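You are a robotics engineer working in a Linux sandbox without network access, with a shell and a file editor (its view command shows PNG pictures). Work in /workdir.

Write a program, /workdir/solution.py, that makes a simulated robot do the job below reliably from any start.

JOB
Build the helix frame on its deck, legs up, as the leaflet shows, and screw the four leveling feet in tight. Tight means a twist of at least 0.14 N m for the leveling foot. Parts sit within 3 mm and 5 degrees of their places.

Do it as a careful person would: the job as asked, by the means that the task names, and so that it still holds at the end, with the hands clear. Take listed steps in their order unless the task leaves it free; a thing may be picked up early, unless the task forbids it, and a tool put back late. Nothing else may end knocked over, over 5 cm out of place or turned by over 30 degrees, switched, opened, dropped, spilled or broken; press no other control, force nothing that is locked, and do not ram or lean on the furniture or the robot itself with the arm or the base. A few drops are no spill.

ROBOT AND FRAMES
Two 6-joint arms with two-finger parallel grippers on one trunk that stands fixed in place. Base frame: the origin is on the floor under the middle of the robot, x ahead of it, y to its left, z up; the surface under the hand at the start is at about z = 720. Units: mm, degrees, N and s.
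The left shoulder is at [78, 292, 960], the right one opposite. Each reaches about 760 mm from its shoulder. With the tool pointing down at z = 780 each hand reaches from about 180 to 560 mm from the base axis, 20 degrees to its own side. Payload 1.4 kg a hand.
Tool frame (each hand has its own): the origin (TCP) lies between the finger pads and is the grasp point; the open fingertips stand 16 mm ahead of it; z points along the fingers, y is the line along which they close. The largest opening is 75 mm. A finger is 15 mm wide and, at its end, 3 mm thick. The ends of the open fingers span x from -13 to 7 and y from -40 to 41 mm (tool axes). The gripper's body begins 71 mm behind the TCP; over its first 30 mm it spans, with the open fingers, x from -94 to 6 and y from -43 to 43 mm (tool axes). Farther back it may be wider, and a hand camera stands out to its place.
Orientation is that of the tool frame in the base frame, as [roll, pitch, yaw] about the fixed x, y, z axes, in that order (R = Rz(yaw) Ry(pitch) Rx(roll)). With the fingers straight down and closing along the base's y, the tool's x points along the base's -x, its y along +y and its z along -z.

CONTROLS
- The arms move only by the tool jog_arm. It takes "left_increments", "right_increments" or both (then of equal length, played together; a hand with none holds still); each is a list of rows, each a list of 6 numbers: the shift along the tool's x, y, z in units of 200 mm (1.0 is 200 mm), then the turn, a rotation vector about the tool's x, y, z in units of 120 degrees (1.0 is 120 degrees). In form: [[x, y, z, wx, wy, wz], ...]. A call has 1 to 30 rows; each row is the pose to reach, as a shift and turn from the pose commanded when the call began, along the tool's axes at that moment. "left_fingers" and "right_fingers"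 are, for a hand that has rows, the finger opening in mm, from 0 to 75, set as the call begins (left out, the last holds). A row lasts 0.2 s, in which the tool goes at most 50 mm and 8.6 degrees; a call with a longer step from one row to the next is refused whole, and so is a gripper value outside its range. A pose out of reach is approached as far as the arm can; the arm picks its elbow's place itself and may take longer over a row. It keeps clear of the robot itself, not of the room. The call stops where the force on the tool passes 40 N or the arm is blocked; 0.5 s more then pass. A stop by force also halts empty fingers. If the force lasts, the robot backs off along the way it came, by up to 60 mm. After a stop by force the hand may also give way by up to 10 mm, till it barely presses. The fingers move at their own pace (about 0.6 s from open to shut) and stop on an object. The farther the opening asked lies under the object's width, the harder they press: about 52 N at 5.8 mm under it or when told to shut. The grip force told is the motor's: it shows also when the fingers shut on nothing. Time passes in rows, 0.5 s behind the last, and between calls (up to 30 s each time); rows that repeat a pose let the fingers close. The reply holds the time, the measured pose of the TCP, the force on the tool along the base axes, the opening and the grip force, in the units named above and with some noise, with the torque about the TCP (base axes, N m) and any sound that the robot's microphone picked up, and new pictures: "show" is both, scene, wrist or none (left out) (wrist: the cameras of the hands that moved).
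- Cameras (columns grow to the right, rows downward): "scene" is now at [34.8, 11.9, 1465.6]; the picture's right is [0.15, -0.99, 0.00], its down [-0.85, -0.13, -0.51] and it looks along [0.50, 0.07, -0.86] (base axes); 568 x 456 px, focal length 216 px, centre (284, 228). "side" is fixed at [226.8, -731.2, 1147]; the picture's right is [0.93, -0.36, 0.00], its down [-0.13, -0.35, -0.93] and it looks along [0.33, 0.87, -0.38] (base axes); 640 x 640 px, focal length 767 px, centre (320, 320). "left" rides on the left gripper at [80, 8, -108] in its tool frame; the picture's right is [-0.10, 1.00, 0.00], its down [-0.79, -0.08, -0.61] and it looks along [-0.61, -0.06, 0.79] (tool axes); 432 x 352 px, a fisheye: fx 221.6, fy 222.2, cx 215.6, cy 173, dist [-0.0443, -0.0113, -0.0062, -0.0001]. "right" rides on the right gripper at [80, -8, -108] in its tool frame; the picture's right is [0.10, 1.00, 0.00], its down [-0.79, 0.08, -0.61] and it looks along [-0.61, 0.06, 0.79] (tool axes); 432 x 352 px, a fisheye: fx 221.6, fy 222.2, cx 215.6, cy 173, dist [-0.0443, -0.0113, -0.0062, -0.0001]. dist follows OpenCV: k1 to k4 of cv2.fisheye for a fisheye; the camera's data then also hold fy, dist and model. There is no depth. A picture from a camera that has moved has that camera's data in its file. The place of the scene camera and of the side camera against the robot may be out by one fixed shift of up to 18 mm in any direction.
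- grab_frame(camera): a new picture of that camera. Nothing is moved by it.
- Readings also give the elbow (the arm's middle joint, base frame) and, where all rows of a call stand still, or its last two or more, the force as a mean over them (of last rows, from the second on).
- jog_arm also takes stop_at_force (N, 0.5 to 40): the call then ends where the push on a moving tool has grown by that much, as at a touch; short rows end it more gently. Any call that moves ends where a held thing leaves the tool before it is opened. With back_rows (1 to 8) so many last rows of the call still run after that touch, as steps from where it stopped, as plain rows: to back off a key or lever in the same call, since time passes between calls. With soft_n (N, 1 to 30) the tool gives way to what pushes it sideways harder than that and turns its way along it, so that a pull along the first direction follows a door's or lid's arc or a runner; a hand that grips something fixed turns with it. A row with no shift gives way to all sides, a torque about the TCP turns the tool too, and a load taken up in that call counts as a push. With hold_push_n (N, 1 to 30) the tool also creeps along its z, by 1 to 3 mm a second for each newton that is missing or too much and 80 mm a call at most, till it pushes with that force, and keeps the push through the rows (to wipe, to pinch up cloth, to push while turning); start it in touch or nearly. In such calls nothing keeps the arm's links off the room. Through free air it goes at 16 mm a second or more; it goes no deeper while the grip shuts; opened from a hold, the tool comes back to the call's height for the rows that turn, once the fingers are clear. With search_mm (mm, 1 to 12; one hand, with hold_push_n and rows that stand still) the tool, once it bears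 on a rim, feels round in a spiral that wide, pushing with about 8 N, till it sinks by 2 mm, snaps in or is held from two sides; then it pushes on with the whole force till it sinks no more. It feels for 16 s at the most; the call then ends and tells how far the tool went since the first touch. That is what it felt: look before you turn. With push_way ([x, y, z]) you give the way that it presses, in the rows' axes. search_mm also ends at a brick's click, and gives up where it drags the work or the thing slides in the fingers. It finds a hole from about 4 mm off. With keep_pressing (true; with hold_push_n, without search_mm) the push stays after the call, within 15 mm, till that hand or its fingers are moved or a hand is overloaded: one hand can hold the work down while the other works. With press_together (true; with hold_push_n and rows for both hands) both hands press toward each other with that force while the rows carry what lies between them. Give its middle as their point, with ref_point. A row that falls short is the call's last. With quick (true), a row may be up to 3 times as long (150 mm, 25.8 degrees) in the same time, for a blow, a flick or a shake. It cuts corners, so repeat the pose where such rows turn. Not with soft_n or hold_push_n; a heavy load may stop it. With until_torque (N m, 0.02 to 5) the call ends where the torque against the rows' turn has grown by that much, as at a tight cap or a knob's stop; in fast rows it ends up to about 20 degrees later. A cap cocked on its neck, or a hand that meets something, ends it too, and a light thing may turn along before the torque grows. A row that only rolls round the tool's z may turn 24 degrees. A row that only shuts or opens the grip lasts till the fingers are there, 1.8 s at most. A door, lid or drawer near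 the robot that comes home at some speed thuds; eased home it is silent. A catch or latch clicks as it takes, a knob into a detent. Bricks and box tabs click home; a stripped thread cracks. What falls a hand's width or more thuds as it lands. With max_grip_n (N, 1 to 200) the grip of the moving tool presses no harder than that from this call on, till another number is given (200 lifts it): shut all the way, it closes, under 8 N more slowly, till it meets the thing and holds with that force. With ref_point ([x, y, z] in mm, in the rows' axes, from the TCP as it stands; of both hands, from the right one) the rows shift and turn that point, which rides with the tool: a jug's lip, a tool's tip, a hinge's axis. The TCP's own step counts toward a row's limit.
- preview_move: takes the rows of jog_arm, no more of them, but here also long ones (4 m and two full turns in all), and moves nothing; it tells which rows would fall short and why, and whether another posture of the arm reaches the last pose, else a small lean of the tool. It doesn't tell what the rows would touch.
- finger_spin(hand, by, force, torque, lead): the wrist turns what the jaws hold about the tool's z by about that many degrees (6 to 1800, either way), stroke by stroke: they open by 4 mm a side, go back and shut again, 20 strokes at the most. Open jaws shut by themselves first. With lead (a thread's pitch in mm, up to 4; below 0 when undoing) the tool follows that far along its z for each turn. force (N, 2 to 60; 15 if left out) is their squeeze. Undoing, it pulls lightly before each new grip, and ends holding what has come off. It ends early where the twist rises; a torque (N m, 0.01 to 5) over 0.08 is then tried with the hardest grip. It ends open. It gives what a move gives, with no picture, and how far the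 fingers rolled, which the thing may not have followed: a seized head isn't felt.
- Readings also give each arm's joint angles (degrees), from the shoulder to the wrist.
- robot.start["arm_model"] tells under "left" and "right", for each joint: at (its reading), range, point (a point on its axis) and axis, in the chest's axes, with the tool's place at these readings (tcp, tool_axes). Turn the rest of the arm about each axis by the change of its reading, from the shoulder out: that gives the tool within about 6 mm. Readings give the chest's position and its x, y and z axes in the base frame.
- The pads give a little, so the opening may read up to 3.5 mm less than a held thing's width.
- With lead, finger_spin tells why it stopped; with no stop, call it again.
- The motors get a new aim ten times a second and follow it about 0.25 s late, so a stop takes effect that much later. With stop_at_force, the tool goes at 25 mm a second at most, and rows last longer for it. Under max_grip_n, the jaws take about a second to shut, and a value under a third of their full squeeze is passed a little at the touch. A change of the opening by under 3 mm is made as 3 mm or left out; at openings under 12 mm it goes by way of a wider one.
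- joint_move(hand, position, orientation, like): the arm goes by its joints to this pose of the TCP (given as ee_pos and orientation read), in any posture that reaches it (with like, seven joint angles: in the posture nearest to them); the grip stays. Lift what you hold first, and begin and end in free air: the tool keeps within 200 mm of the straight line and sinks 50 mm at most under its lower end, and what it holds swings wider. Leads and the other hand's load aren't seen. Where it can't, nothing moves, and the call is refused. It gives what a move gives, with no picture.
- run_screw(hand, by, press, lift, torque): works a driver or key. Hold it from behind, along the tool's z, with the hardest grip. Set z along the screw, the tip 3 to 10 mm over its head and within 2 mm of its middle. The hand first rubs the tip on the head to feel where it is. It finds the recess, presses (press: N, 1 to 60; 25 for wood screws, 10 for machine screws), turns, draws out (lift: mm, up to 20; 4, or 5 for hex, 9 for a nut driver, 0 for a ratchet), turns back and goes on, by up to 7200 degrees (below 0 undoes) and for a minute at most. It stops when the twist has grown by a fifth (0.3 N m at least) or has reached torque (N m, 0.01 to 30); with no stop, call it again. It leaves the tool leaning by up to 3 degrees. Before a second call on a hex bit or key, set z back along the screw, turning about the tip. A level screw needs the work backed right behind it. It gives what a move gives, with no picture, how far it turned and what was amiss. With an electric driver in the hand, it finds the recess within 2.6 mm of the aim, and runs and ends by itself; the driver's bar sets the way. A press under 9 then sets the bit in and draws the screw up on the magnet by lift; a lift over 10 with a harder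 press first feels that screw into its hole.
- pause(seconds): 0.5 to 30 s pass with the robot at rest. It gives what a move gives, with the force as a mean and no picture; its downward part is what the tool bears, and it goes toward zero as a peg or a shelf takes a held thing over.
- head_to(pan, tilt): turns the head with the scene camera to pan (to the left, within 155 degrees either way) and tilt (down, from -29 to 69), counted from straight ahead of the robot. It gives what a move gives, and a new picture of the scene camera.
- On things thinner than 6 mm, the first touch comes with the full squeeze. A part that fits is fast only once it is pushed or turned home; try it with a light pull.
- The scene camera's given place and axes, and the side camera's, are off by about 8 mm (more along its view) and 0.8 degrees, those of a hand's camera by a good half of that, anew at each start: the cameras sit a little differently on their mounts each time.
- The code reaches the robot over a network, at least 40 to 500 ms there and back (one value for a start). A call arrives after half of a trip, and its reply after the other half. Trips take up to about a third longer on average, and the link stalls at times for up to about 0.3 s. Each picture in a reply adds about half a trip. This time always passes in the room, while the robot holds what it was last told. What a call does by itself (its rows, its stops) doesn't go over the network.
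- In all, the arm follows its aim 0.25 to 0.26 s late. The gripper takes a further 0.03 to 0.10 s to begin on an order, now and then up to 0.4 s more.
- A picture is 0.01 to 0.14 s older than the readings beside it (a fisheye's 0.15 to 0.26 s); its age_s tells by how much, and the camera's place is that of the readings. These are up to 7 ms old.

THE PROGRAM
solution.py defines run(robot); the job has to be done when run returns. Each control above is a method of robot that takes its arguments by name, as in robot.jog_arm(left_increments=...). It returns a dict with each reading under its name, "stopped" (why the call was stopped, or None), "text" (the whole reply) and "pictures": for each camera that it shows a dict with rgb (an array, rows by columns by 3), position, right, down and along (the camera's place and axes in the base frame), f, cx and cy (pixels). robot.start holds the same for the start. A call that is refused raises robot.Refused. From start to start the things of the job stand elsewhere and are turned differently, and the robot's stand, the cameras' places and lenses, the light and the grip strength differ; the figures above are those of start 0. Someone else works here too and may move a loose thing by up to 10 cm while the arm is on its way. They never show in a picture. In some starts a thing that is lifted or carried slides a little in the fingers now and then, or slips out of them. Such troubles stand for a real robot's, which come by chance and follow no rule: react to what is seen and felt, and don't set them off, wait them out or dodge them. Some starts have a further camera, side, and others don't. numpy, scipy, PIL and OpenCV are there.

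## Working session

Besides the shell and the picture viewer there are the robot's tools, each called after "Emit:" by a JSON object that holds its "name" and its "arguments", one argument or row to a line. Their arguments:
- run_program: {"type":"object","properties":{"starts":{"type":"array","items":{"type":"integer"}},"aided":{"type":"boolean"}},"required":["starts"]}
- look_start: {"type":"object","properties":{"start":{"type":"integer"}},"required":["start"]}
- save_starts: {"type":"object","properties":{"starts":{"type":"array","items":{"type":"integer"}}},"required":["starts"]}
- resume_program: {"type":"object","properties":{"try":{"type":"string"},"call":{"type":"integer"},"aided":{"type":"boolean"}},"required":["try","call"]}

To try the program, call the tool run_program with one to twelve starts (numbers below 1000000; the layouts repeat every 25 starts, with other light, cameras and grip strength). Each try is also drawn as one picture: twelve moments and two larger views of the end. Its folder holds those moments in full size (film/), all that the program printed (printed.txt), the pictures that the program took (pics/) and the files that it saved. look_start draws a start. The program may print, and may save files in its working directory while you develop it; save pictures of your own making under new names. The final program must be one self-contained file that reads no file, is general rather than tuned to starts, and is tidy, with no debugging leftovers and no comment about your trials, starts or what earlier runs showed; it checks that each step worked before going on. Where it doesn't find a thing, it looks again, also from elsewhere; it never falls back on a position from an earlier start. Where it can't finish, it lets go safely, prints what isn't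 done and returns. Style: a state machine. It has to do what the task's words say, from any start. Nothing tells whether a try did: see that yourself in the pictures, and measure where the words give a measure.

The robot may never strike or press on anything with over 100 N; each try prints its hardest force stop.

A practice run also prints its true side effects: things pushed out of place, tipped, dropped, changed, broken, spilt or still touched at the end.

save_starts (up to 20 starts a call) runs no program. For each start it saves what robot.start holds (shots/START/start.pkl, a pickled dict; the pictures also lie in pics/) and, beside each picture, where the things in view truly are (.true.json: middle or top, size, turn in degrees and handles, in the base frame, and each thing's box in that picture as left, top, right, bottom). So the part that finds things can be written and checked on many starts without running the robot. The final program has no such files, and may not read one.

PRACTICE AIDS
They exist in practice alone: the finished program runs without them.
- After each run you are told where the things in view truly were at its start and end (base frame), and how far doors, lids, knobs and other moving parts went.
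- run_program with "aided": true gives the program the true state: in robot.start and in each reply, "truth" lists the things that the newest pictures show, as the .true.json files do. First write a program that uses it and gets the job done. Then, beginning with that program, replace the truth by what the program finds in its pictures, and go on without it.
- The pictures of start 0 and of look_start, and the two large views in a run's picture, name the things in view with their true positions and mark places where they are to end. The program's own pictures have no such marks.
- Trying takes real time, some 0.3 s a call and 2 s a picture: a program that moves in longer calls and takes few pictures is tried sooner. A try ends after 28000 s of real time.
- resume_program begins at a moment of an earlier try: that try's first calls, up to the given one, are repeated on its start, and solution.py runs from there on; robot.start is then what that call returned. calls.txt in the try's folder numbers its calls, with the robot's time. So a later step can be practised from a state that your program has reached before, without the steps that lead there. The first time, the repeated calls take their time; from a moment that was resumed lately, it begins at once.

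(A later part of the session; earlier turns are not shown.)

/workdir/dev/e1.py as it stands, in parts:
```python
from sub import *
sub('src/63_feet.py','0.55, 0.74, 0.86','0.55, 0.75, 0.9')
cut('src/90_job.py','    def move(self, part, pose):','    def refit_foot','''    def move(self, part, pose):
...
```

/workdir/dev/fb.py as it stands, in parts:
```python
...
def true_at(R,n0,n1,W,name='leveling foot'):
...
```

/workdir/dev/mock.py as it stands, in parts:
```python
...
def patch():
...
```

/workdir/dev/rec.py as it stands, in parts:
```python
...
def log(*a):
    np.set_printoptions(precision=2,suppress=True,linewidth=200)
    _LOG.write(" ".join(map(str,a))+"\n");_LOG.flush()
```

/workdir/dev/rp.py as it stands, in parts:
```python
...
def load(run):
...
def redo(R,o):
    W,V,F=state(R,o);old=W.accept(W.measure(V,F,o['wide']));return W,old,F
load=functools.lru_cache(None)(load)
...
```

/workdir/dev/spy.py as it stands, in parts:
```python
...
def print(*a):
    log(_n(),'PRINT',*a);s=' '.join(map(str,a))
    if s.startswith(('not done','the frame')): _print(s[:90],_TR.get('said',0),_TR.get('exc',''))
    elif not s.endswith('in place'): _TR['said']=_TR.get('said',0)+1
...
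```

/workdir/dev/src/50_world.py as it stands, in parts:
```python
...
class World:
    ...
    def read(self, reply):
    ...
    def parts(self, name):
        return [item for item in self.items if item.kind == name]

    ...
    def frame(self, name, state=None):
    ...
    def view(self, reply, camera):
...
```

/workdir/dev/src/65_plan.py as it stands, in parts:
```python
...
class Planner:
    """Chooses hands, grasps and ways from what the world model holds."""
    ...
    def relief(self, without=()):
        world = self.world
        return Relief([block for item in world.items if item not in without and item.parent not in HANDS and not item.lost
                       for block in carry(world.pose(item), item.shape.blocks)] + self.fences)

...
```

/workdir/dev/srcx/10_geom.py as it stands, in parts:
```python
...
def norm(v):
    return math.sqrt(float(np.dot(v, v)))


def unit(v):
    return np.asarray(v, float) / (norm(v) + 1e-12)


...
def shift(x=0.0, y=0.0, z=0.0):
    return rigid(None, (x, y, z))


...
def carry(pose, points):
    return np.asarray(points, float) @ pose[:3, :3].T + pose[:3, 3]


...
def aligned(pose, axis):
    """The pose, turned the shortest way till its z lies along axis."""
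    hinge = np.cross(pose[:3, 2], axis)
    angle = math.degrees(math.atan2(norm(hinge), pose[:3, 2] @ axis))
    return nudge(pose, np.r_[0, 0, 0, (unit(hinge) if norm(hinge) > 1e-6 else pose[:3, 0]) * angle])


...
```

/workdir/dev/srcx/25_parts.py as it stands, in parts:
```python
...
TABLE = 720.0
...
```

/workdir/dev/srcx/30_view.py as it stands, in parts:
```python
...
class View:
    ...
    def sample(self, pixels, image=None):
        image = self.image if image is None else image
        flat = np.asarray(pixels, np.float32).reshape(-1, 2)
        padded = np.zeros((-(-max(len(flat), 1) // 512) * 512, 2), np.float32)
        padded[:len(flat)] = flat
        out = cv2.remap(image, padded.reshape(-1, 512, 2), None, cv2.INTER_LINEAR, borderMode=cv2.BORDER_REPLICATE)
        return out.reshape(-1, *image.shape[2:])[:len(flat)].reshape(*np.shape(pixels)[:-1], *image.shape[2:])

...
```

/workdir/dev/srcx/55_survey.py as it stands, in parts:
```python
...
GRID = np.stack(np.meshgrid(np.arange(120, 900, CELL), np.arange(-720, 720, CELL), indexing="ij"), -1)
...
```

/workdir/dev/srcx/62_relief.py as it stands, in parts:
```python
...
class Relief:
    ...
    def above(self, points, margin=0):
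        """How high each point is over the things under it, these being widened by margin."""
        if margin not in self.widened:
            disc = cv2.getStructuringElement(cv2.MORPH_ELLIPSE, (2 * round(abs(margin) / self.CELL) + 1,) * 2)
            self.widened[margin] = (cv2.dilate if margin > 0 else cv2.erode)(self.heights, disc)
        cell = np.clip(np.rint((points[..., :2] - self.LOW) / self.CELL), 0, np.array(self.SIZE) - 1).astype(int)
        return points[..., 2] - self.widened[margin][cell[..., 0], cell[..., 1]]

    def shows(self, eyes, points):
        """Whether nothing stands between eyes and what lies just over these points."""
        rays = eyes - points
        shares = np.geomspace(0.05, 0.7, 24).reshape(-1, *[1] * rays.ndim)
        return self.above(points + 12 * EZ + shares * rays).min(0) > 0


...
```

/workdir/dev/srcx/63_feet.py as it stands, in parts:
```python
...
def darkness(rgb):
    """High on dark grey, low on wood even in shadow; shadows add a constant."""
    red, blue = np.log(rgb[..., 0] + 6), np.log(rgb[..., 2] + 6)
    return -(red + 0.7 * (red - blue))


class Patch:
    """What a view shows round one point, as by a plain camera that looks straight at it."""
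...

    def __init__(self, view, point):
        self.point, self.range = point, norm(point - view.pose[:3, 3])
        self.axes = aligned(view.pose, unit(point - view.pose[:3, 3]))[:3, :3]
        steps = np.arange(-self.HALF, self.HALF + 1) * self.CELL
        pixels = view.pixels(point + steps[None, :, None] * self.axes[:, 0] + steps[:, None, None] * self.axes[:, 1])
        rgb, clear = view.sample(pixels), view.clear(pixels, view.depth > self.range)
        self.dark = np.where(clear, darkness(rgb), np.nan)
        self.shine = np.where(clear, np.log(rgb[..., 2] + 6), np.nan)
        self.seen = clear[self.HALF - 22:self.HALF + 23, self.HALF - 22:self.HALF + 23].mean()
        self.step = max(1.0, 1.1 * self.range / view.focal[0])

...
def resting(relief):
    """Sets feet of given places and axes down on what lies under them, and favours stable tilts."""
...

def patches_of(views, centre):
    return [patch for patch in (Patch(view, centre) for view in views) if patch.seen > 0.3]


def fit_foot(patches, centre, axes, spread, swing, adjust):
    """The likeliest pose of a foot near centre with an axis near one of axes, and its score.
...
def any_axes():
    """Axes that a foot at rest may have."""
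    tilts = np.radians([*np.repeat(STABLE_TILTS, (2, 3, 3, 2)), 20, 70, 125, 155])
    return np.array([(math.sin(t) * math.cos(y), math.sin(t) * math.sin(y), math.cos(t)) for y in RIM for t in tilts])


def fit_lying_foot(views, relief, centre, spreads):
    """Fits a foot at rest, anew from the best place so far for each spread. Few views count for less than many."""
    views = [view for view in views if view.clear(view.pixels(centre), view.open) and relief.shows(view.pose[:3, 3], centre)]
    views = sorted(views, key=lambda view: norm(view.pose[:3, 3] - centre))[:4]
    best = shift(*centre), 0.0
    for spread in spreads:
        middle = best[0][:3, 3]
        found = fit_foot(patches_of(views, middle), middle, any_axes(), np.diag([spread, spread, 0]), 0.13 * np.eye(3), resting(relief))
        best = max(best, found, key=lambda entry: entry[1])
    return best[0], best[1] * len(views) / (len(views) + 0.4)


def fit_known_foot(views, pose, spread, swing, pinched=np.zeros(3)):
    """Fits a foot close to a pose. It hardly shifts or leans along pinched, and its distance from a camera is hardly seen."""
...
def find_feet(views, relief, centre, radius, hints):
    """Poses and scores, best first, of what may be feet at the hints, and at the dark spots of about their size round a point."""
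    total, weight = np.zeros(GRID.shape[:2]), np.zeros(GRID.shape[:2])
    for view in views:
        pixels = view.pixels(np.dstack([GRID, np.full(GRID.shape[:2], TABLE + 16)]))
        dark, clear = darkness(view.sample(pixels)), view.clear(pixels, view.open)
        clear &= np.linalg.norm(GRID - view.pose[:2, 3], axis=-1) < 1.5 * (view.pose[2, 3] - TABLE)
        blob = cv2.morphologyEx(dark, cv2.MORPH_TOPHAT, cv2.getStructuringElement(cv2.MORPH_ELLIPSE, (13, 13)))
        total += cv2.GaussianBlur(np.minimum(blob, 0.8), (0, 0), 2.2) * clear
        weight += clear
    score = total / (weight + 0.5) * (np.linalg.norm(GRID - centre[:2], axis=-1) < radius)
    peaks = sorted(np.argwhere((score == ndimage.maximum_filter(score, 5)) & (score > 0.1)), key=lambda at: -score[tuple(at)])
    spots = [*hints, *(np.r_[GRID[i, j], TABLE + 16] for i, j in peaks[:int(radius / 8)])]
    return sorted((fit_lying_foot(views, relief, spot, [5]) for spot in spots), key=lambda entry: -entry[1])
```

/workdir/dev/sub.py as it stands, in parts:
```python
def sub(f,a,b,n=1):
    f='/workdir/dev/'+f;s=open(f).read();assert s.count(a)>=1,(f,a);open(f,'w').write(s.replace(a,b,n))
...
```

```bash
cd /workdir/dev; cat fb3.py; echo ------; cat fb2.py; echo -----; cat fb.py; echo ----; cat replay.py; grep -n "def clear" -A12 src/30_view.py; grep -l "slipped\|not where it was" /workdir/runs/02[2-7]_*/log.txt
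```

```text
from fb2 import *
out=[]
for k,e in enumerate(B):
    if k%2!=int(sys.argv[1]) or not any(t[0][2]<800 for t in e['true']): continue
    V=views_of(e);relief=Relief(e['blocks']);t0=time.process_time()
    found=find_feet(V,relief,carry(e['rack'],(0,60,0)),190);got={};fl=[];acc=[]
    for P,sc in found:
        if any(norm(P[:3,3]-q)<22 for q in acc): continue
        acc.append(P[:3,3]);c=carry(P,(0,0,-6));d=[norm(c-t[0]) for t in e['true']];j=int(np.argmin(d))
        if d[j]<12: got[j]=f"{sc:.2f}({d[j]:.0f},{e['true'][j][1]}/{np.degrees(np.arccos(P[2,2].clip(-1,1))):.0f})"
        elif sc>0.45: fl.append(f'{sc:.2f}')
    print(e['run'][-2:],e['n'],len(V),'%.0fs'%(time.process_time()-t0),' '.join(got.values()),'| false',' '.join(fl),'| missed',[(carry(inv(e['rack']),t[0]).round().tolist(),t[1]) for j,t in enumerate(e['true']) if j not in got and t[0][2]<800],flush=True)
------
"""candidates of the feet benchmark"""
from rp import *
import time
B=pickle.load(open('fb.pkl','rb'));rec=functools.lru_cache(1)(records)
def views_of(e):
    R=rec(e['run']);V=[]
    for (cam,c),pose,o in e['views']:
        W,v,F=state(R,o);v[0].pose=pose;V+=v[:1]
    return V
def crop(v,P,w=60,sc=2):
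    c=v.pixels(P[:3,3]);s=v.focal[0]/norm(P[:3,3]-v.pose[:3,3]);n=int(w*s)
    im=cv2.resize(cv2.getRectSubPix(np.ascontiguousarray(v.rgb[:,:,::-1]),(n,n),(float(c[0]),float(c[1]))),(96,96),interpolation=cv2.INTER_CUBIC);return im
if __name__=='__main__':
    out=[]
    for k,e in enumerate(B):
        if k%2!=int(sys.argv[1]): continue
        V=views_of(e);relief=Relief(e['blocks']);spots=np.dstack([GRID,np.full(GRID.shape[:2],TABLE)])
        region=(abs(carry(inv(e['rack']),spots)[...,:2]-(0,30))<(260,260)).all(-1)
        found=[fit_lying_foot(V,relief,s,5) for s in dark_spots(V,region,20)];got=set()
        for P,sc in sorted(found,key=lambda f:-f[1]):
            if P is None: continue
            c=carry(P,(0,0,-6));d=[norm(c-t[0]) for t in e['true']];j=int(np.argmin(d));ok=d[j]<12
            tilt=np.degrees(np.arccos(P[2,2].clip(-1,1)))
            if ok and j in got: continue
            if ok: got.add(j)
            if ok or sc>0.6: out.append(dict(k=k,P=P,sc=sc,ok=ok,d=d[j],tilt=tilt,tt=e['true'][j][1],ims=[crop(v,P) for v in V[:4]],each=[float(p.score(P[None,:3,3],P[None,:3,2])[0]/max(p.seen,.01)) if p.seen>.3 else None for p in (Patch(v,P[:3,3]) for v in V)]))
        for j,t in enumerate(e['true']):
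            if j not in got and t[0][2]<800: print('missed',k,e['run'][-7:],e['n'],t)
    pickle.dump(out,open(f'fb2_{sys.argv[1]}.pkl','wb'))
-----
"""builds the feet benchmark: every find_feet event of run 016 -> views, relief, true feet"""
from rp import *
import re
def true_at(R,n0,n1,W,name='leveling foot'):
    seen={};dk=None
    for n in range(0,n1+1):
        for t in (R[n][2].get('truth') or []) if R[n][2].get('pictures') else []:
            if t['name']=='frame deck': dk=t
            if n>=n0 and t['name']==name: seen[tuple(np.round(np.array(t['centre'])/6))]=t
    D=planar(*dk['centre'][:2],720,dk['yaw']);E=W.frame('deck')
    if abs(wrap(yaw_of(D)-yaw_of(E)))>90: D=D@turn(z=180)
    return [(carry(E@inv(D),t['centre']),t['tilt']) for t in seen.values()]
if __name__=='__main__':
    out=[]
    for d in sorted(glob.glob('/workdir/runs/016_start*')):
        R,O=load(d);L=open(d+'/log.txt').read().split('\n');st=[(int(l.split()[0]),l.split()[2]) for l in L if ' == ' in l[:10]]
        ev=[(a,b) for (a,s),(b,_) in zip(st,st[1:]) if s=='find_feet'][:4]
        for a,b in ev:
            os_=[o for o in O if a<o['n']<=b];V=[]
            for o in os_:
                W,fit,F=redo(R,o);V+=[(o['views'][0],fit.views[0].pose,o)]
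            P=Planner(W);loose=[i for i in W.items if i.kind=='foot' and i.seat is None]
            blocks=[bl for i in W.items if i not in loose and i.parent not in HANDS and not i.lost for bl in carry(W.pose(i),i.shape.blocks)]
            out.append(dict(run=d,n=a,views=V,blocks=blocks,true=true_at(R,a+1,b,W),rack=W.frame('leg rack'),deck=W.frame('deck')))
            print(d[-7:],a,len(V),[(np.round(c).tolist(),t) for c,t in out[-1]['true']],flush=True)
        load.cache_clear()
    pickle.dump(out,open('fb.pkl','wb'))
----
"""python3 replay.py RUN files... : run the experiment offline on recorded replies. exposes FITS {call: fit}"""
from devlib import *
import devlib,builtins
class Done(Exception): pass
class Fake:
    class Refused(Exception): pass
    def __init__(s,R): s.R=R;s.start=R[0][2];s.n=0
    def __getattr__(s,name):
        def call(**k):
            s.n+=1
            if s.n>=len(s.R) or s.R[s.n][0]!=name: raise Done(f'{s.n} {name}')
            return s.R[s.n][2]
        return call
def replay(run,files,upto=None,quiet=True):
    R=records(run)[:upto];g=devlib.__dict__;g['OFFLINE']=True
    for f in files: exec(compile(open(f).read(),f,'exec'),g)
    g['Recorder']=lambda r:r
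    g['log']=(lambda *a:None) if quiet else print
    robot=Fake(R);fits={};orig=World.observe
    def observe(self,*a,**k):
        f=orig(self,*a,**k);fits.setdefault(robot.n,[]).append(f);f.frozen=f.layout(f.x);f.layout=lambda x,z=f.frozen:z;g['WORLD']=self;return f
    World.observe=observe
    try: g['run'](robot)
    except Done as e: print('replay ended',e)
    World.observe=orig
    return R,fits
83:    def clear(self, pixels, mask=None):
84-        mask = self.usable if mask is None else mask
85-        p = np.rint(pixels).astype(int)
86-        inside = (p >= 0).all(-1) & (p[..., 0] < mask.shape[1]) & (p[..., 1] < mask.shape[0])
87-        return inside & mask[p[..., 1].clip(0, mask.shape[0] - 1), p[..., 0].clip(0, mask.shape[1] - 1)]
88-
89-
90-# ---------------------------------------------------------------- fitting shapes to edges
91-
92-class Trace:
93-    """The edge points of one shape that a view shows, and where the picture has them."""
94-
95-    def __init__(self, view, bodies, index):
/workdir/runs/022_start154/log.txt
/workdir/runs/022_start157/log.txt
/workdir/runs/023_start172/log.txt
/workdir/runs/024_start180/log.txt
```

```bash
cd /workdir/dev; cat rp.py | head -70; ls /workdir/runs | grep -E "^02[4-7]" | tr '\n' ' '; grep -E "find_feet|examine" /workdir/runs/025_start*/log.txt | head -12 | cut -c1-220
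```

```text
"""replays a run with its own solution.py and stores the state before every observe in RUN/obs.pkl;
   load(run) gives (R, obs); state(R,o) rebuilds a World of the present source for one of them."""
from devlib import *
import copy
class Done(Exception): pass
class Fake:
    class Refused(Exception): pass
    def __init__(s,R): s.R=R;s.start=R[0][2];s.n=0
    def __getattr__(s,name):
        def call(**k):
            s.n+=1
            if s.n>=len(s.R) or s.R[s.n][0]!=name: raise Done(f'{s.n} {name}')
            return dict(s.R[s.n][2])
        return call
def rundir(run): return run if os.path.isdir(str(run)) else glob.glob(f'/workdir/runs/{run}')[0]
def make(run):
    d=rundir(run);R=records(d);g={'OFFLINE':True,'__name__':'sol'};exec(compile(open(d+'/solution.py').read(),'sol','exec'),g)
    g['log']=lambda *a:None;g['_print']=lambda *a:None;robot=Fake(R);obs=[];W=g['World'];oo=W.observe;ov=W.view
    def view(self,reply,camera):
        v=ov(self,reply,camera);v.call=next(i for i in range(robot.n,-1,-1) if camera in (R[i][2].get('pictures') or {}) and R[i][2]['pictures'][camera] is reply['pictures'][camera]);return v
    def observe(self,views,free=None,wide=False):
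        obs.append(dict(n=robot.n,mean=self.mean.copy(),cov=self.cov.copy(),angles=dict(self.angles),openings=dict(self.openings),wide=wide,
            items=[(i.kind,i.parent,i.pose.copy(),i.seat,i.lost) for i in self.items],views=[(v.camera,v.call) for v in views],
            free={self.items.index(i):s for i,s in (free or {}).items()},scene=self.scene_camera))
        return oo(self,views,free,wide)
    W.observe=observe;W.view=view
    try: g['run'](robot)
    except Done as e: print('replay ended',e)
    pickle.dump(obs,open(d+'/obs.pkl','wb'))
def load(run):
    d=rundir(run)
    if os.path.exists(d+'/obs.stream'):
        O=[];f=open(d+'/obs.stream','rb')
        while True:
            try: O.append(pickle.load(f));O[-1]['cov']=O[-1]['cov'].astype(float)
            except Exception: return records(d),O
    if not os.path.exists(d+'/obs.pkl'): make(run)
    return records(d),pickle.load(open(d+'/obs.pkl','rb'))
def state(R,o):
    W=World(R[0][2]);W.mean,W.cov,W.angles,W.openings,W.scene_camera=o['mean'].copy(),o['cov'].copy(),dict(o['angles']),dict(o['openings']),o['scene']
    for k,p,pose,seat,lost in o['items']:
        sh=DECK if k=='deck' else {'joist rack':JOIST_RACK,'leg rack':LEG_RACK}[p] if k=='rack' else KINDS[k].shape
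        it=Item(k,sh,p,pose.copy(),lost);it.seat=seat;W.items.append(it)
    for it,a in zip(W.items,o.get('astray',[])):
        if a: it.astray,it.shape=True,it.shape.astray
    return W,[W.view(R[c][2],cam) for cam,c in o['views']],{W.items[i]:s for i,s in o['free'].items()}
def redo(R,o):
    W,V,F=state(R,o);old=W.accept(W.measure(V,F,o['wide']));return W,old,F
load=functools.lru_cache(None)(load)
def show(pairs,sc=2,cols=3,crop=None):
    ims=[]
    for run,n in [(r,n) for r,ns in pairs for n in ns]:
        R,O=load(run)
        o=next(o for o in O if o['n']==n);W,V,F=state(R,o)
        keep={i:i.pose for i in F};fit=W.measure(V,F,o['wide'])
        for i,p in keep.items(): i.pose=p
        im=overlay(fit,0,sc)
        if crop and F:
            i=list(F)[0];c=(V[0].pixels(carry(W.pose(i),(0,0,-25 if i.kind=='leg' else 0)))*sc).astype(int);im=cv2.getRectSubPix(im,(crop,crop),(float(c[0]),float(c[1])))
        cv2.putText(im,str(n),(5,20),0,.7,(0,255,255),2);ims.append(im)
    sheet(ims,cols)
if __name__=='__main__':
    for r in sys.argv[1:]: make(r)
024_start180 024_start182 024_start183 024_start185 024_start190 024_start192 024_start194 024_start195 024_start197 024_start199 024_start201 024_start203 025_start204 025_start205 025_start208 025_start209 025_start210 025_start213 025_start215 025_start217 025_start220 025_start221 025_start222 025_start226 026_start227 026_start228 026_start231 026_start232 026_start236 026_start237 026_start239 026_start241 026_start243 026_start244 026_start248 026_start249 027_start231 027_start236 027_start237 /workdir/runs/025_start204/log.txt:    find_feet 5 [374.4 -327.5 732.9] 190 1.17[315.8 -391.7 733.2] 1.17[453.5 -276.0 727.0] 1.09[344.1 -279.9 738.8] 1.04[263.0 -370.9 741.3] 0.50[279.6 -162.6 753.1] 0.36[454.4 -450.1 8
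/workdir/runs/025_start204/log.txt:241   examine foot True [314.8 -392.9 733.2]
/workdir/runs/025_start204/log.txt:244   examine foot True [452.3 -277.3 727.0]
/workdir/runs/025_start204/log.txt:247   examine foot True [342.7 -281.1 738.8]
/workdir/runs/025_start204/log.txt:251   examine foot True [261.7 -371.7 741.3]
/workdir/runs/025_start205/log.txt:    find_feet 5 [480.7 -205.2 732.9] 190 1.02[588.4 -260.9 733.1] 1.01[461.9 -263.4 744.9] 0.94[452.2 -192.8 741.4] 0.92[561.1 -148.8 738.9] 0.41[460.5 -33.9 751.9] 0.35[343.4 -253.3 74
/workdir/runs/025_start205/log.txt:245   examine foot True [588.4 -261.3 733.1]
/workdir/runs/025_start205/log.txt:248   examine foot True [461.3 -263.4 744.9]
/workdir/runs/025_start205/log.txt:251   examine foot True [451.5 -192.8 741.4]
/workdir/runs/025_start205/log.txt:254   examine foot True [560.5 -148.2 738.9]
/workdir/runs/025_start208/log.txt:    find_feet 5 [405.1 -350.8 732.9] 190 1.25[356.5 -409.1 732.9] 1.12[299.1 -345.0 748.4] 1.10[453.2 -427.9 732.9] 1.03[489.9 -315.6 738.9] 0.41[317.6 -231.7 760.0] 0.35[404.2 -177.8 7
/workdir/runs/025_start208/log.txt:231   examine foot True [355.5 -410.0 732.9]
```

```bash
cd /workdir/dev; cat > /tmp/e.py <<'EOF'
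from sub import sub
sub('src/63_feet.py','''    def __init__(self, view, point):
        self.point, self.range = point, norm(point - view.pose[:3, 3])
        self.axes = aligned(view.pose, unit(point - view.pose[:3, 3]))[:3, :3]
        steps = np.arange(-self.HALF, self.HALF + 1) * self.CELL
        pixels = view.pixels(point + steps[None, :, None] * self.axes[:, 0] + steps[:, None, None] * self.axes[:, 1])
        rgb, clear = view.sample(pixels), view.clear(pixels, view.depth > self.range)
''','''    def __init__(self, view, point, relief=None):
        self.point, self.range = point, norm(point - view.pose[:3, 3])
        self.axes = aligned(view.pose, unit(point - view.pose[:3, 3]))[:3, :3]
        steps = np.arange(-self.HALF, self.HALF + 1) * self.CELL
        spots = point + steps[None, :, None] * self.axes[:, 0] + steps[:, None, None] * self.axes[:, 1]
        pixels = view.pixels(spots)
        rgb, clear = view.sample(pixels), view.clear(pixels, view.depth > self.range)
        if relief:
            rays = np.linspace(spots[1::3, 1::3], view.pose[:3, 3], int(self.range / 4))[4:36]
            clear &= ((relief.above(rays, -2) > 0) | (rays[..., 2] < point[2])).all(0).repeat(3, 0).repeat(3, 1)
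''')
sub('src/63_feet.py','''def patches_of(views, centre):
    return [patch for patch in (Patch(view, centre) for view in views) if patch.seen > 0.3]
''','''def patches_of(views, centre, relief=None):
    """The four patches that show a point best."""
    patches = [Patch(view, centre, relief) for view in views if not relief or view.clear(view.pixels(centre), view.open)]
    return sorted((patch for patch in patches if patch.seen > 0.3), key=lambda patch: patch.range / 400 - patch.seen)[:4]
''')
sub('src/63_feet.py','''    views = [view for view in views if view.clear(view.pixels(centre), view.open) and relief.shows(view.pose[:3, 3], centre)]
    views = sorted(views, key=lambda view: norm(view.pose[:3, 3] - centre))[:4]
    best = shift(*centre), 0.0
    for spread in spreads:
        middle = best[0][:3, 3]
        found = fit_foot(patches_of(views, middle), middle, any_axes(), np.diag([spread, spread, 0]), 0.13 * np.eye(3), resting(relief))
        best = max(best, found, key=lambda entry: entry[1])
    return best[0], best[1] * len(views) / (len(views) + 0.4)
''','''    best = shift(*centre), 0.0
    for spread in spreads:
        middle = best[0][:3, 3]
        patches = patches_of(views, middle, relief)
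        pose, score = fit_foot(patches, middle, any_axes(), np.diag([spread, spread, 0]), 0.13 * np.eye(3), resting(relief))
        seen = sum(patch.seen for patch in patches)
        best = max(best, (pose, score * seen / (seen + 0.4)), key=lambda entry: entry[1])
    return best
''')
sub('src/63_feet.py','''        pixels = view.pixels(np.dstack([GRID, np.full(GRID.shape[:2], TABLE + 16)]))
        dark, clear = darkness(view.sample(pixels)), view.clear(pixels, view.open)
''','''        pixels = view.pixels(level)
        dark, clear = darkness(view.sample(pixels)), view.clear(pixels, view.open) & relief.shows(view.pose[:3, 3], level)
''')
sub('src/63_feet.py','''    total, weight = np.zeros(GRID.shape[:2]), np.zeros(GRID.shape[:2])
''','''    total, weight = np.zeros((2, *GRID.shape[:2]))
    level = np.dstack([GRID, np.full(GRID.shape[:2], TABLE + 16)])
''')
EOF
PYTHONPATH=. python3 /tmp/e.py; cat devlib.py | head -30; grep -n "^GRID" src/*.py; python3 t236b.py 2>&1 | tail -5; SRC=src_025 python3 t236b.py 2>&1 | tail -5
```

```text
import glob, json, pickle, os, sys
def source(skip=()):
    return '\n\n'.join(open(f).read() for f in sorted(glob.glob('/workdir/dev/src/*.py')) if os.path.basename(f)[:2] not in skip)
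for _f in sorted(glob.glob('/workdir/dev/'+os.environ.get('SRC','src')+'/*.py')):
    exec(compile(open(_f).read(),_f,'exec'))
np.set_printoptions(precision=2,suppress=True,linewidth=170)
def loadpic(base):
    p=json.load(open(base+'.json')); p['rgb']=cv2.imread(base+'.png')[:,:,::-1].copy(); return p
def things(s):
    seen={}
    for f in sorted(glob.glob(f'/workdir/shots/{s}/pics/*.true.json')):
        for t in json.load(open(f))['things']: seen[(t['name'],tuple(t['centre']))]=t
    return list(seen.values())
def overlay(fit,v=0,sc=2):
    view=fit.views[v]
    im=cv2.resize(view.rgb[:,:,::-1],None,fx=sc,fy=sc,interpolation=cv2.INTER_CUBIC).copy()
    scene=fit.layout(fit.x)
    for k,t in fit.traces:
        if k!=v: continue
        uv=view.project(carry(scene[v][t.index][1],t.points))
        for p,g in zip(uv,t.good):
            c=np.rint((p+0.5)*sc-0.5).astype(int)
            cv2.circle(im,(int(c[0]),int(c[1])),1,(0,200,0) if g else (255,0,255),-1)
    return im
def sheet(ims,cols,path='/tmp/a.png'):
    h=max(i.shape[0] for i in ims);w=max(i.shape[1] for i in ims)
    out=np.zeros((h*(-(-len(ims)//cols)),w*cols,3),np.uint8)
    for k,i in enumerate(ims): out[k//cols*h:k//cols*h+i.shape[0],k%cols*w:k%cols*w+i.shape[1]]=i
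    cv2.imwrite(path,out)
def records(run):
src/55_survey.py:4:GRID = np.stack(np.meshgrid(np.arange(120, 900, CELL), np.arange(-720, 720, CELL), indexing="ij"), -1)
421 434 8 0.98[322. -79. 745.] 0.80[322. -78. 748.] 0.69[322. -79. 745.] 0.65[237. -67. 744.] 0.62[233. -17. 745.] | at true: 0.94 ['0.98', '0.80', '0.69']
436 451 9 0.68[323. -79. 745.] 0.61[336. -72. 745.] 0.49[ 332. -219.  778.] 0.49[231. -15. 772.] 0.48[ 341. -242.  783.] | at true: 0.83 ['0.68']
646 663 10 0.80[320. -79. 745.] 0.61[230.  -1. 771.] 0.61[233. -40. 771.] 0.61[ 232. -126.  771.] 0.55[334. -77. 744.] | at true: 0.85 ['0.80', '0.55']
668 686 11 0.77[321. -79. 745.] 0.64[233.   8. 745.] 0.63[336. -65. 744.] 0.61[235. -33. 745.] 0.59[239.  39. 783.] | at true: 0.86 ['0.77']
696 720 16 0.95[320. -79. 745.] 0.58[223.  17. 744.] 0.55[341. -63. 744.] 0.51[ 230. -115.  777.] 0.48[235. -73. 744.] | at true: 0.98 ['0.95']
421 434 8 0.55[246.  59. 776.] 0.50[ 232. -120.  770.] 0.46[340. -61. 744.] 0.45[234. -81. 775.] 0.43[235. -35. 744.] | at true: 0.63 []
436 451 9 0.55[337. -68. 744.] 0.47[ 302. -218.  778.] 0.45[ 337. -226.  782.] 0.40[232. -20. 772.] 0.40[ 255. -189.  785.] | at true: 0.64 []
646 663 10 0.49[233. -50. 772.] 0.48[320. -78. 745.] 0.46[232.  -1. 771.] 0.46[439. -78. 771.] 0.44[362.  94. 756.] | at true: 0.72 ['0.48']
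668 686 11 0.61[ 336. -118.  769.] 0.59[336. -65. 744.] 0.58[232. -99. 785.] 0.54[ 233. -183.  770.] 0.45[225.  12. 744.] | at true: 0.73 []
696 720 16 0.71[321. -79. 744.] 0.59[ 232. -179.  771.] 0.55[ 237. -108.  783.] 0.51[ 233. -191.  770.] 0.51[341. -63. 744.] | at true: 0.73 ['0.71']
```

```bash
cd /workdir/dev; cat > fb4.py <<'EOF'
"""old against new foot finder on the logged events of aided runs"""
from rp import *
from fb import true_at
import time
OLD={}
for f in sorted(glob.glob('src_025/*.py')): exec(compile(open(f).read(),f,'exec'),OLD)
def desc(P,sc,true):
    c=carry(P,(0,0,-6));d=[norm(c-t[0]) for t in true];j=int(np.argmin(d))
    return j if d[j]<12 else None,f"{sc:.2f}({d[j]:.0f},{true[j][1]}/{np.degrees(np.arccos(P[2,2].clip(-1,1))):.0f})"
for d in sorted(glob.glob('/workdir/runs/02[45]_start*'))[int(sys.argv[1])::2]:
    R,O=load(d);L=open(d+'/log.txt').read().split('\n');st=[(int(l.split()[0]),l.split()[2]) for l in L if ' == ' in l[:10]]
    ex=[]
    for (a,s),(b,_) in zip(st,st[1:]):
        if s not in('take_stock','search','study'): continue
        os_=[o for o in O if a<o['n']<=b];V=[]
        if not os_: continue
        for o in os_: W,fit,F=redo(R,o);V.append(fit.views[0])
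        true=true_at(R,a+1,b,W)
        if not true: continue
        if s=='study':
            line=next(l for l in L if l.startswith(f'{b} ') and 'examine' in l) if any(l.startswith(f'{b} ') and 'examine' in l for l in L) else ''
            if 'foot' not in line: continue
            c=np.array(line.split('[')[1].strip(']').split(),float);foot=min(W.parts('foot'),key=lambda f:norm(W.pose(f)[:3,3]-c))
            if not foot.astray: continue
            rel=Planner(W).relief([foot]);ex.append(' > '.join(desc(*f(V,rel,c,(10,5,2.5)),true)[1] for f in (OLD['fit_lying_foot'],fit_lying_foot)))
        else:
            rel=Planner(W).relief();c=carry(W.frame('leg rack'),(0,60,15))
            for f in (OLD['find_feet'],find_feet):
                t0=time.process_time();got={};fl=[];acc=[]
                for P,sc in f(V,rel,c,190,[]):
                    if any(norm(P[:3,3]-q)<22 for q in acc): continue
                    acc.append(P[:3,3]);j,txt=desc(P,sc,true)
                    if j is not None: got.setdefault(j,txt)
                    elif sc>.5: fl.append(f'{sc:.2f}')
                print(d[-3:],a,len(V),'%.0fs'%(time.process_time()-t0),*[got[j] for j in sorted(got)],'| false',*fl,flush=True)
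    print('    ex',' | '.join(ex),flush=True)
    load.cache_clear()
EOF
(python3 fb4.py 0 > /tmp/m1.txt 2>&1 & python3 fb4.py 1 > /tmp/m2.txt 2>&1; wait); cat /tmp/m1.txt /tmp/m2.txt
```

```text
180 9 8 3s 0.38(9,180/3) 1.02(1,0/0) 0.55(12,0/6) | false
180 9 8 5s 1.02(1,0/0) 0.52(12,0/7) | false 0.71 0.56
    ex 1.16(2,180/178) > 1.16(2,180/178) | 1.16(1,0/1) > 1.16(1,0/1) | 0.88(1,48/47) > 0.88(1,48/47) | 0.99(2,0/0) > 0.99(2,0/0)
183 9 5 3s 1.15(1,0/0) 1.26(0,180/180) 1.27(1,180/179) 0.98(1,0/1) | false
183 9 5 5s 1.18(1,0/0) 1.26(0,180/180) 1.27(1,180/179) 0.98(1,0/1) | false
    ex 1.15(1,180/177) > 1.15(1,180/177) | 1.11(2,180/177) > 1.11(2,180/177) | 1.22(1,0/0) > 1.22(1,0/0) | 1.13(1,0/0) > 1.13(1,0/0)
190 9 5 3s 0.95(1,0/1) 1.11(1,0/2) 1.06(1,0/1) 0.96(1,0/2) | false
190 9 5 5s 0.95(1,0/1) 1.11(2,0/2) 1.08(1,0/0) 0.98(1,0/2) | false
    ex 
194 9 8 4s 1.11(1,0/1) 0.77(1,48/47) | false
194 9 8 5s 1.23(1,0/4) 1.03(1,48/47) | false
    ex 1.19(1,0/1) > 1.19(1,0/1) | 1.17(2,48/46) > 1.17(2,48/46) | 0.93(1,0/1) > 0.96(1,0/1) | 0.96(1,48/46) > 0.96(2,48/47)
197 9 5 3s 0.95(2,180/177) 1.09(2,0/1) 1.11(2,180/178) 1.01(1,0/1) | false
197 9 5 4s 0.95(2,180/177) 1.13(2,0/1) 0.84(2,180/178) 1.08(1,0/1) | false
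    ex 1.01(2,180/179) > 1.01(2,180/179) | 1.18(2,0/2) > 1.18(2,0/2) | 1.09(2,0/0) > 1.09(2,0/0) | 0.95(1,180/175) > 0.95(1,180/175)
201 9 5 4s 1.10(2,0/1) 1.07(1,180/180) 1.13(2,0/1) 1.01(3,180/180) | false
201 9 5 5s 1.24(2,0/2) 0.99(1,180/179) 1.13(2,0/1) 1.02(2,180/177) | false
    ex 1.06(1,0/0) > 1.06(1,0/0) | 1.16(1,0/1) > 1.16(1,0/1) | 1.04(1,180/177) > 1.04(1,180/177) | 0.94(3,180/177) > 1.00(3,180/177)
204 9 5 3s 1.04(3,94/93) 1.10(1,0/1) 1.17(2,180/178) 1.16(1,180/179) | false
204 9 5 4s 1.06(2,94/95) 1.10(1,0/1) 1.18(1,180/178) 1.16(1,180/179) | false
    ex 0.99(3,180/175) > 1.04(2,180/176) | 1.07(3,180/177) > 1.07(3,180/177) | 0.93(1,0/1) > 0.93(1,0/1) | 1.10(3,95/95) > 1.10(3,95/95)
208 9 5 3s 1.12(1,0/0) 1.24(1,180/180) 1.10(1,180/179) 1.04(1,0/0) | false
208 9 5 4s 1.10(1,0/1) 1.24(1,180/180) 1.10(1,180/179) 1.04(1,0/0) | false
    ex 1.09(2,180/178) > 1.09(2,180/178) | 1.22(2,0/0) > 1.22(2,0/0) | 1.11(3,180/179) > 1.15(3,180/178) | 1.11(3,0/0) > 1.11(3,0/0)
210 9 5 3s 1.10(1,0/1) 1.05(1,164/177) 1.08(2,0/1) 1.10(3,48/49) | false
210 9 5 4s 1.10(1,0/1) 1.10(1,164/176) 1.06(2,0/1) 1.11(2,48/48) | false
    ex 0.97(2,0/1) > 0.97(2,0/1) | 1.05(3,48/48) > 1.05(3,48/48) | 1.03(3,0/0) > 1.03(3,0/0) | 0.92(2,168/175) > 0.92(2,168/175) | 0.95(2,0/1) > 0.95(2,0/1)
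215 9 8 4s 0.41(11,0/8) 0.98(0,0/0) | false 0.56 0.52
215 9 8 5s 0.98(0,0/0) | false 0.58
    ex 1.04(1,0/2) > 1.04(1,0/2) | 1.07(1,0/2) > 1.07(1,0/2) | 1.07(1,0/0) > 1.07(1,0/0) | 0.91(1,0/1) > 0.91(1,0/1)
220 9 5 3s 1.03(3,0/3) 1.06(3,0/1) 1.19(3,0/1) 0.94(3,0/2) | false
220 9 5 4s 1.03(3,0/3) 1.10(3,0/1) 1.20(3,0/1) 1.01(3,0/1) | false 0.52
    ex 1.12(2,0/2) > 1.12(2,0/2) | 1.10(3,0/2) > 1.10(3,0/2) | 1.03(1,0/1) > 1.03(1,0/1) | 1.09(1,0/1) > 1.09(1,0/1)
222 9 8 4s 0.59(10,0/11) 1.05(2,0/2) | false
222 9 8 5s 0.58(10,0/11) 1.16(2,0/1) | false
    ex 1.17(2,0/2) > 1.17(2,0/2) | 1.09(1,180/179) > 1.09(1,180/179) | 1.07(2,180/177) > 1.07(2,180/177) | 1.15(4,0/0) > 1.15(4,0/0)
182 9 5 3s 1.11(2,0/1) 0.99(1,47/48) 1.16(2,0/0) 1.00(2,0/0) | false 0.51
182 9 5 4s 1.12(1,0/2) 0.97(2,47/47) 1.19(2,0/0) 1.06(1,0/0) | false
    ex 1.15(1,0/1) > 1.15(1,0/1) | 1.09(1,0/1) > 1.09(1,0/1) | 1.10(0,0/1) > 1.10(0,0/1) | 0.75(1,47/45) > 0.75(1,47/45) | 1.08(4,180/176) > 1.08(4,180/176)
185 9 5 3s 1.12(2,0/1) 1.16(1,164/172) 1.10(3,0/1) 0.97(3,48/49) | false 0.54
185 9 5 5s 1.13(2,0/1) 1.18(2,164/173) 1.10(3,0/1) 1.15(2,48/48) | false
    ex 0.99(2,164/174) > 0.99(2,164/174) | 1.03(1,0/0) > 1.03(1,0/0) | 1.07(1,0/2) > 1.07(1,0/2) | 1.02(1,48/46) > 1.02(1,48/46) | 0.95(1,0/1) > 0.95(1,0/1)
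192 9 8 4s 0.61(5,0/3) 1.02(2,0/1) | false
192 9 8 5s 1.02(2,0/1) | false
    ex 1.07(1,0/0) > 1.07(1,0/0) | 0.92(1,180/178) > 0.92(1,180/178) | 1.05(1,180/177) > 1.05(1,180/177) | 0.97(1,0/1) > 0.97(1,0/1)
195 9 5 4s 0.95(3,0/2) 1.07(4,0/2) 1.04(4,0/1) 0.95(4,0/0) | false
195 9 5 4s 0.95(3,0/2) 1.10(4,0/2) 1.10(4,0/1) 1.01(4,0/1) | false
    ex 1.10(2,0/1) > 1.10(2,0/1) | 1.12(2,0/1) > 1.12(2,0/1) | 1.01(1,0/1) > 1.01(1,0/1) | 1.06(2,0/1) > 1.07(3,0/1)
199 9 5 4s 1.22(1,0/1) 1.12(2,0/1) 1.16(1,0/1) 1.07(1,0/2) | false
199 9 5 5s 1.22(1,0/1) 1.15(2,0/1) 1.19(1,0/2) 1.07(1,0/2) | false
    ex 1.15(2,0/1) > 1.15(2,0/1) | 1.19(2,0/2) > 1.19(2,0/2) | 1.22(2,0/2) > 1.22(2,0/2) | 1.19(3,0/1) > 1.19(3,0/1) | 1.17(1,0/1) > 1.17(1,0/1)
203 9 5 3s 1.24(2,0/1) 1.47(2,0/2) 1.06(1,0/0) 0.98(2,0/3) | false
203 9 5 4s 1.23(2,0/1) 1.29(2,0/2) 1.07(1,0/0) 1.14(2,0/3) | false 0.51
    ex 1.16(1,0/2) > 1.16(1,0/2) | 1.16(1,0/0) > 1.16(1,0/0) | 1.04(1,0/1) > 1.04(1,0/1) | 1.09(1,0/1) > 1.09(1,0/1)
205 9 5 3s 1.03(1,180/178) 0.91(2,0/0) 0.93(1,48/48) 1.01(2,0/0) | false
205 9 5 4s 1.02(1,180/179) 0.91(2,0/0) 0.99(1,48/48) 1.00(2,0/1) | false
    ex 1.16(2,180/177) > 1.16(2,180/177) | 1.16(0,0/1) > 1.16(0,0/1) | 0.89(1,48/48) > 0.89(1,48/48) | 0.98(1,0/1) > 0.98(1,0/1)
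209 9 5 3s 1.10(1,0/2) 1.10(1,180/180) 1.12(0,0/1) 1.04(1,0/1) | false
209 9 5 4s 1.18(1,0/3) 1.10(1,180/180) 1.13(0,0/1) 1.05(2,0/2) | false
    ex 1.10(3,0/2) > 1.10(3,0/2) | 1.10(3,0/1) > 1.10(3,0/1) | 1.10(3,180/178) > 1.10(3,180/178) | 1.15(3,0/1) > 1.15(3,0/1)
213 9 5 3s 0.95(2,180/169) 0.97(1,0/1) 1.05(1,0/0) 0.96(1,0/0) | false
213 9 5 4s 1.08(1,180/176) 1.03(1,0/0) 1.09(1,0/0) 0.96(1,0/0) | false
    ex 1.05(3,0/2) > 1.05(3,0/2) | 1.13(3,0/2) > 1.13(3,0/2) | 1.11(2,0/0) > 1.11(2,0/0) | 1.03(3,180/178) > 1.11(2,180/177) | 1.05(2,180/179) > 1.05(2,180/179)
217 9 5 3s 1.06(1,180/180) 0.92(2,0/0) 0.92(1,180/178) 0.99(1,0/1) | false
217 9 5 4s 1.06(1,180/180) 1.13(2,0/1) 0.92(1,180/178) 1.02(1,0/1) | false
    ex 0.91(1,180/178) > 0.91(1,180/178) | 0.98(0,0/1) > 0.98(0,0/1) | 0.99(1,180/179) > 0.99(1,180/179) | 1.07(1,0/1) > 1.07(1,0/1)
221 9 5 3s 1.07(1,0/1) 1.09(1,0/2) 1.26(1,180/180) 0.94(1,0/2) | false
221 9 5 4s 1.07(1,0/1) 1.02(0,0/4) 1.21(1,180/179) 1.01(1,0/2) | false
    ex 1.10(2,180/179) > 1.10(2,180/179) | 1.01(1,0/1) > 1.01(1,0/1) | 1.11(1,0/0) > 1.11(1,0/0) | 1.14(2,0/1) > 1.14(2,0/1)
226 9 8 4s 0.94(1,180/176) | false
226 9 8 5s 0.94(1,180/176) | false 0.51
    ex 1.02(1,0/1) > 1.02(1,0/1) | 1.10(3,0/1) > 1.10(3,0/1) | 0.94(3,180/177) > 1.01(3,180/176) | 1.08(2,180/178) > 1.08(2,180/178)
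```

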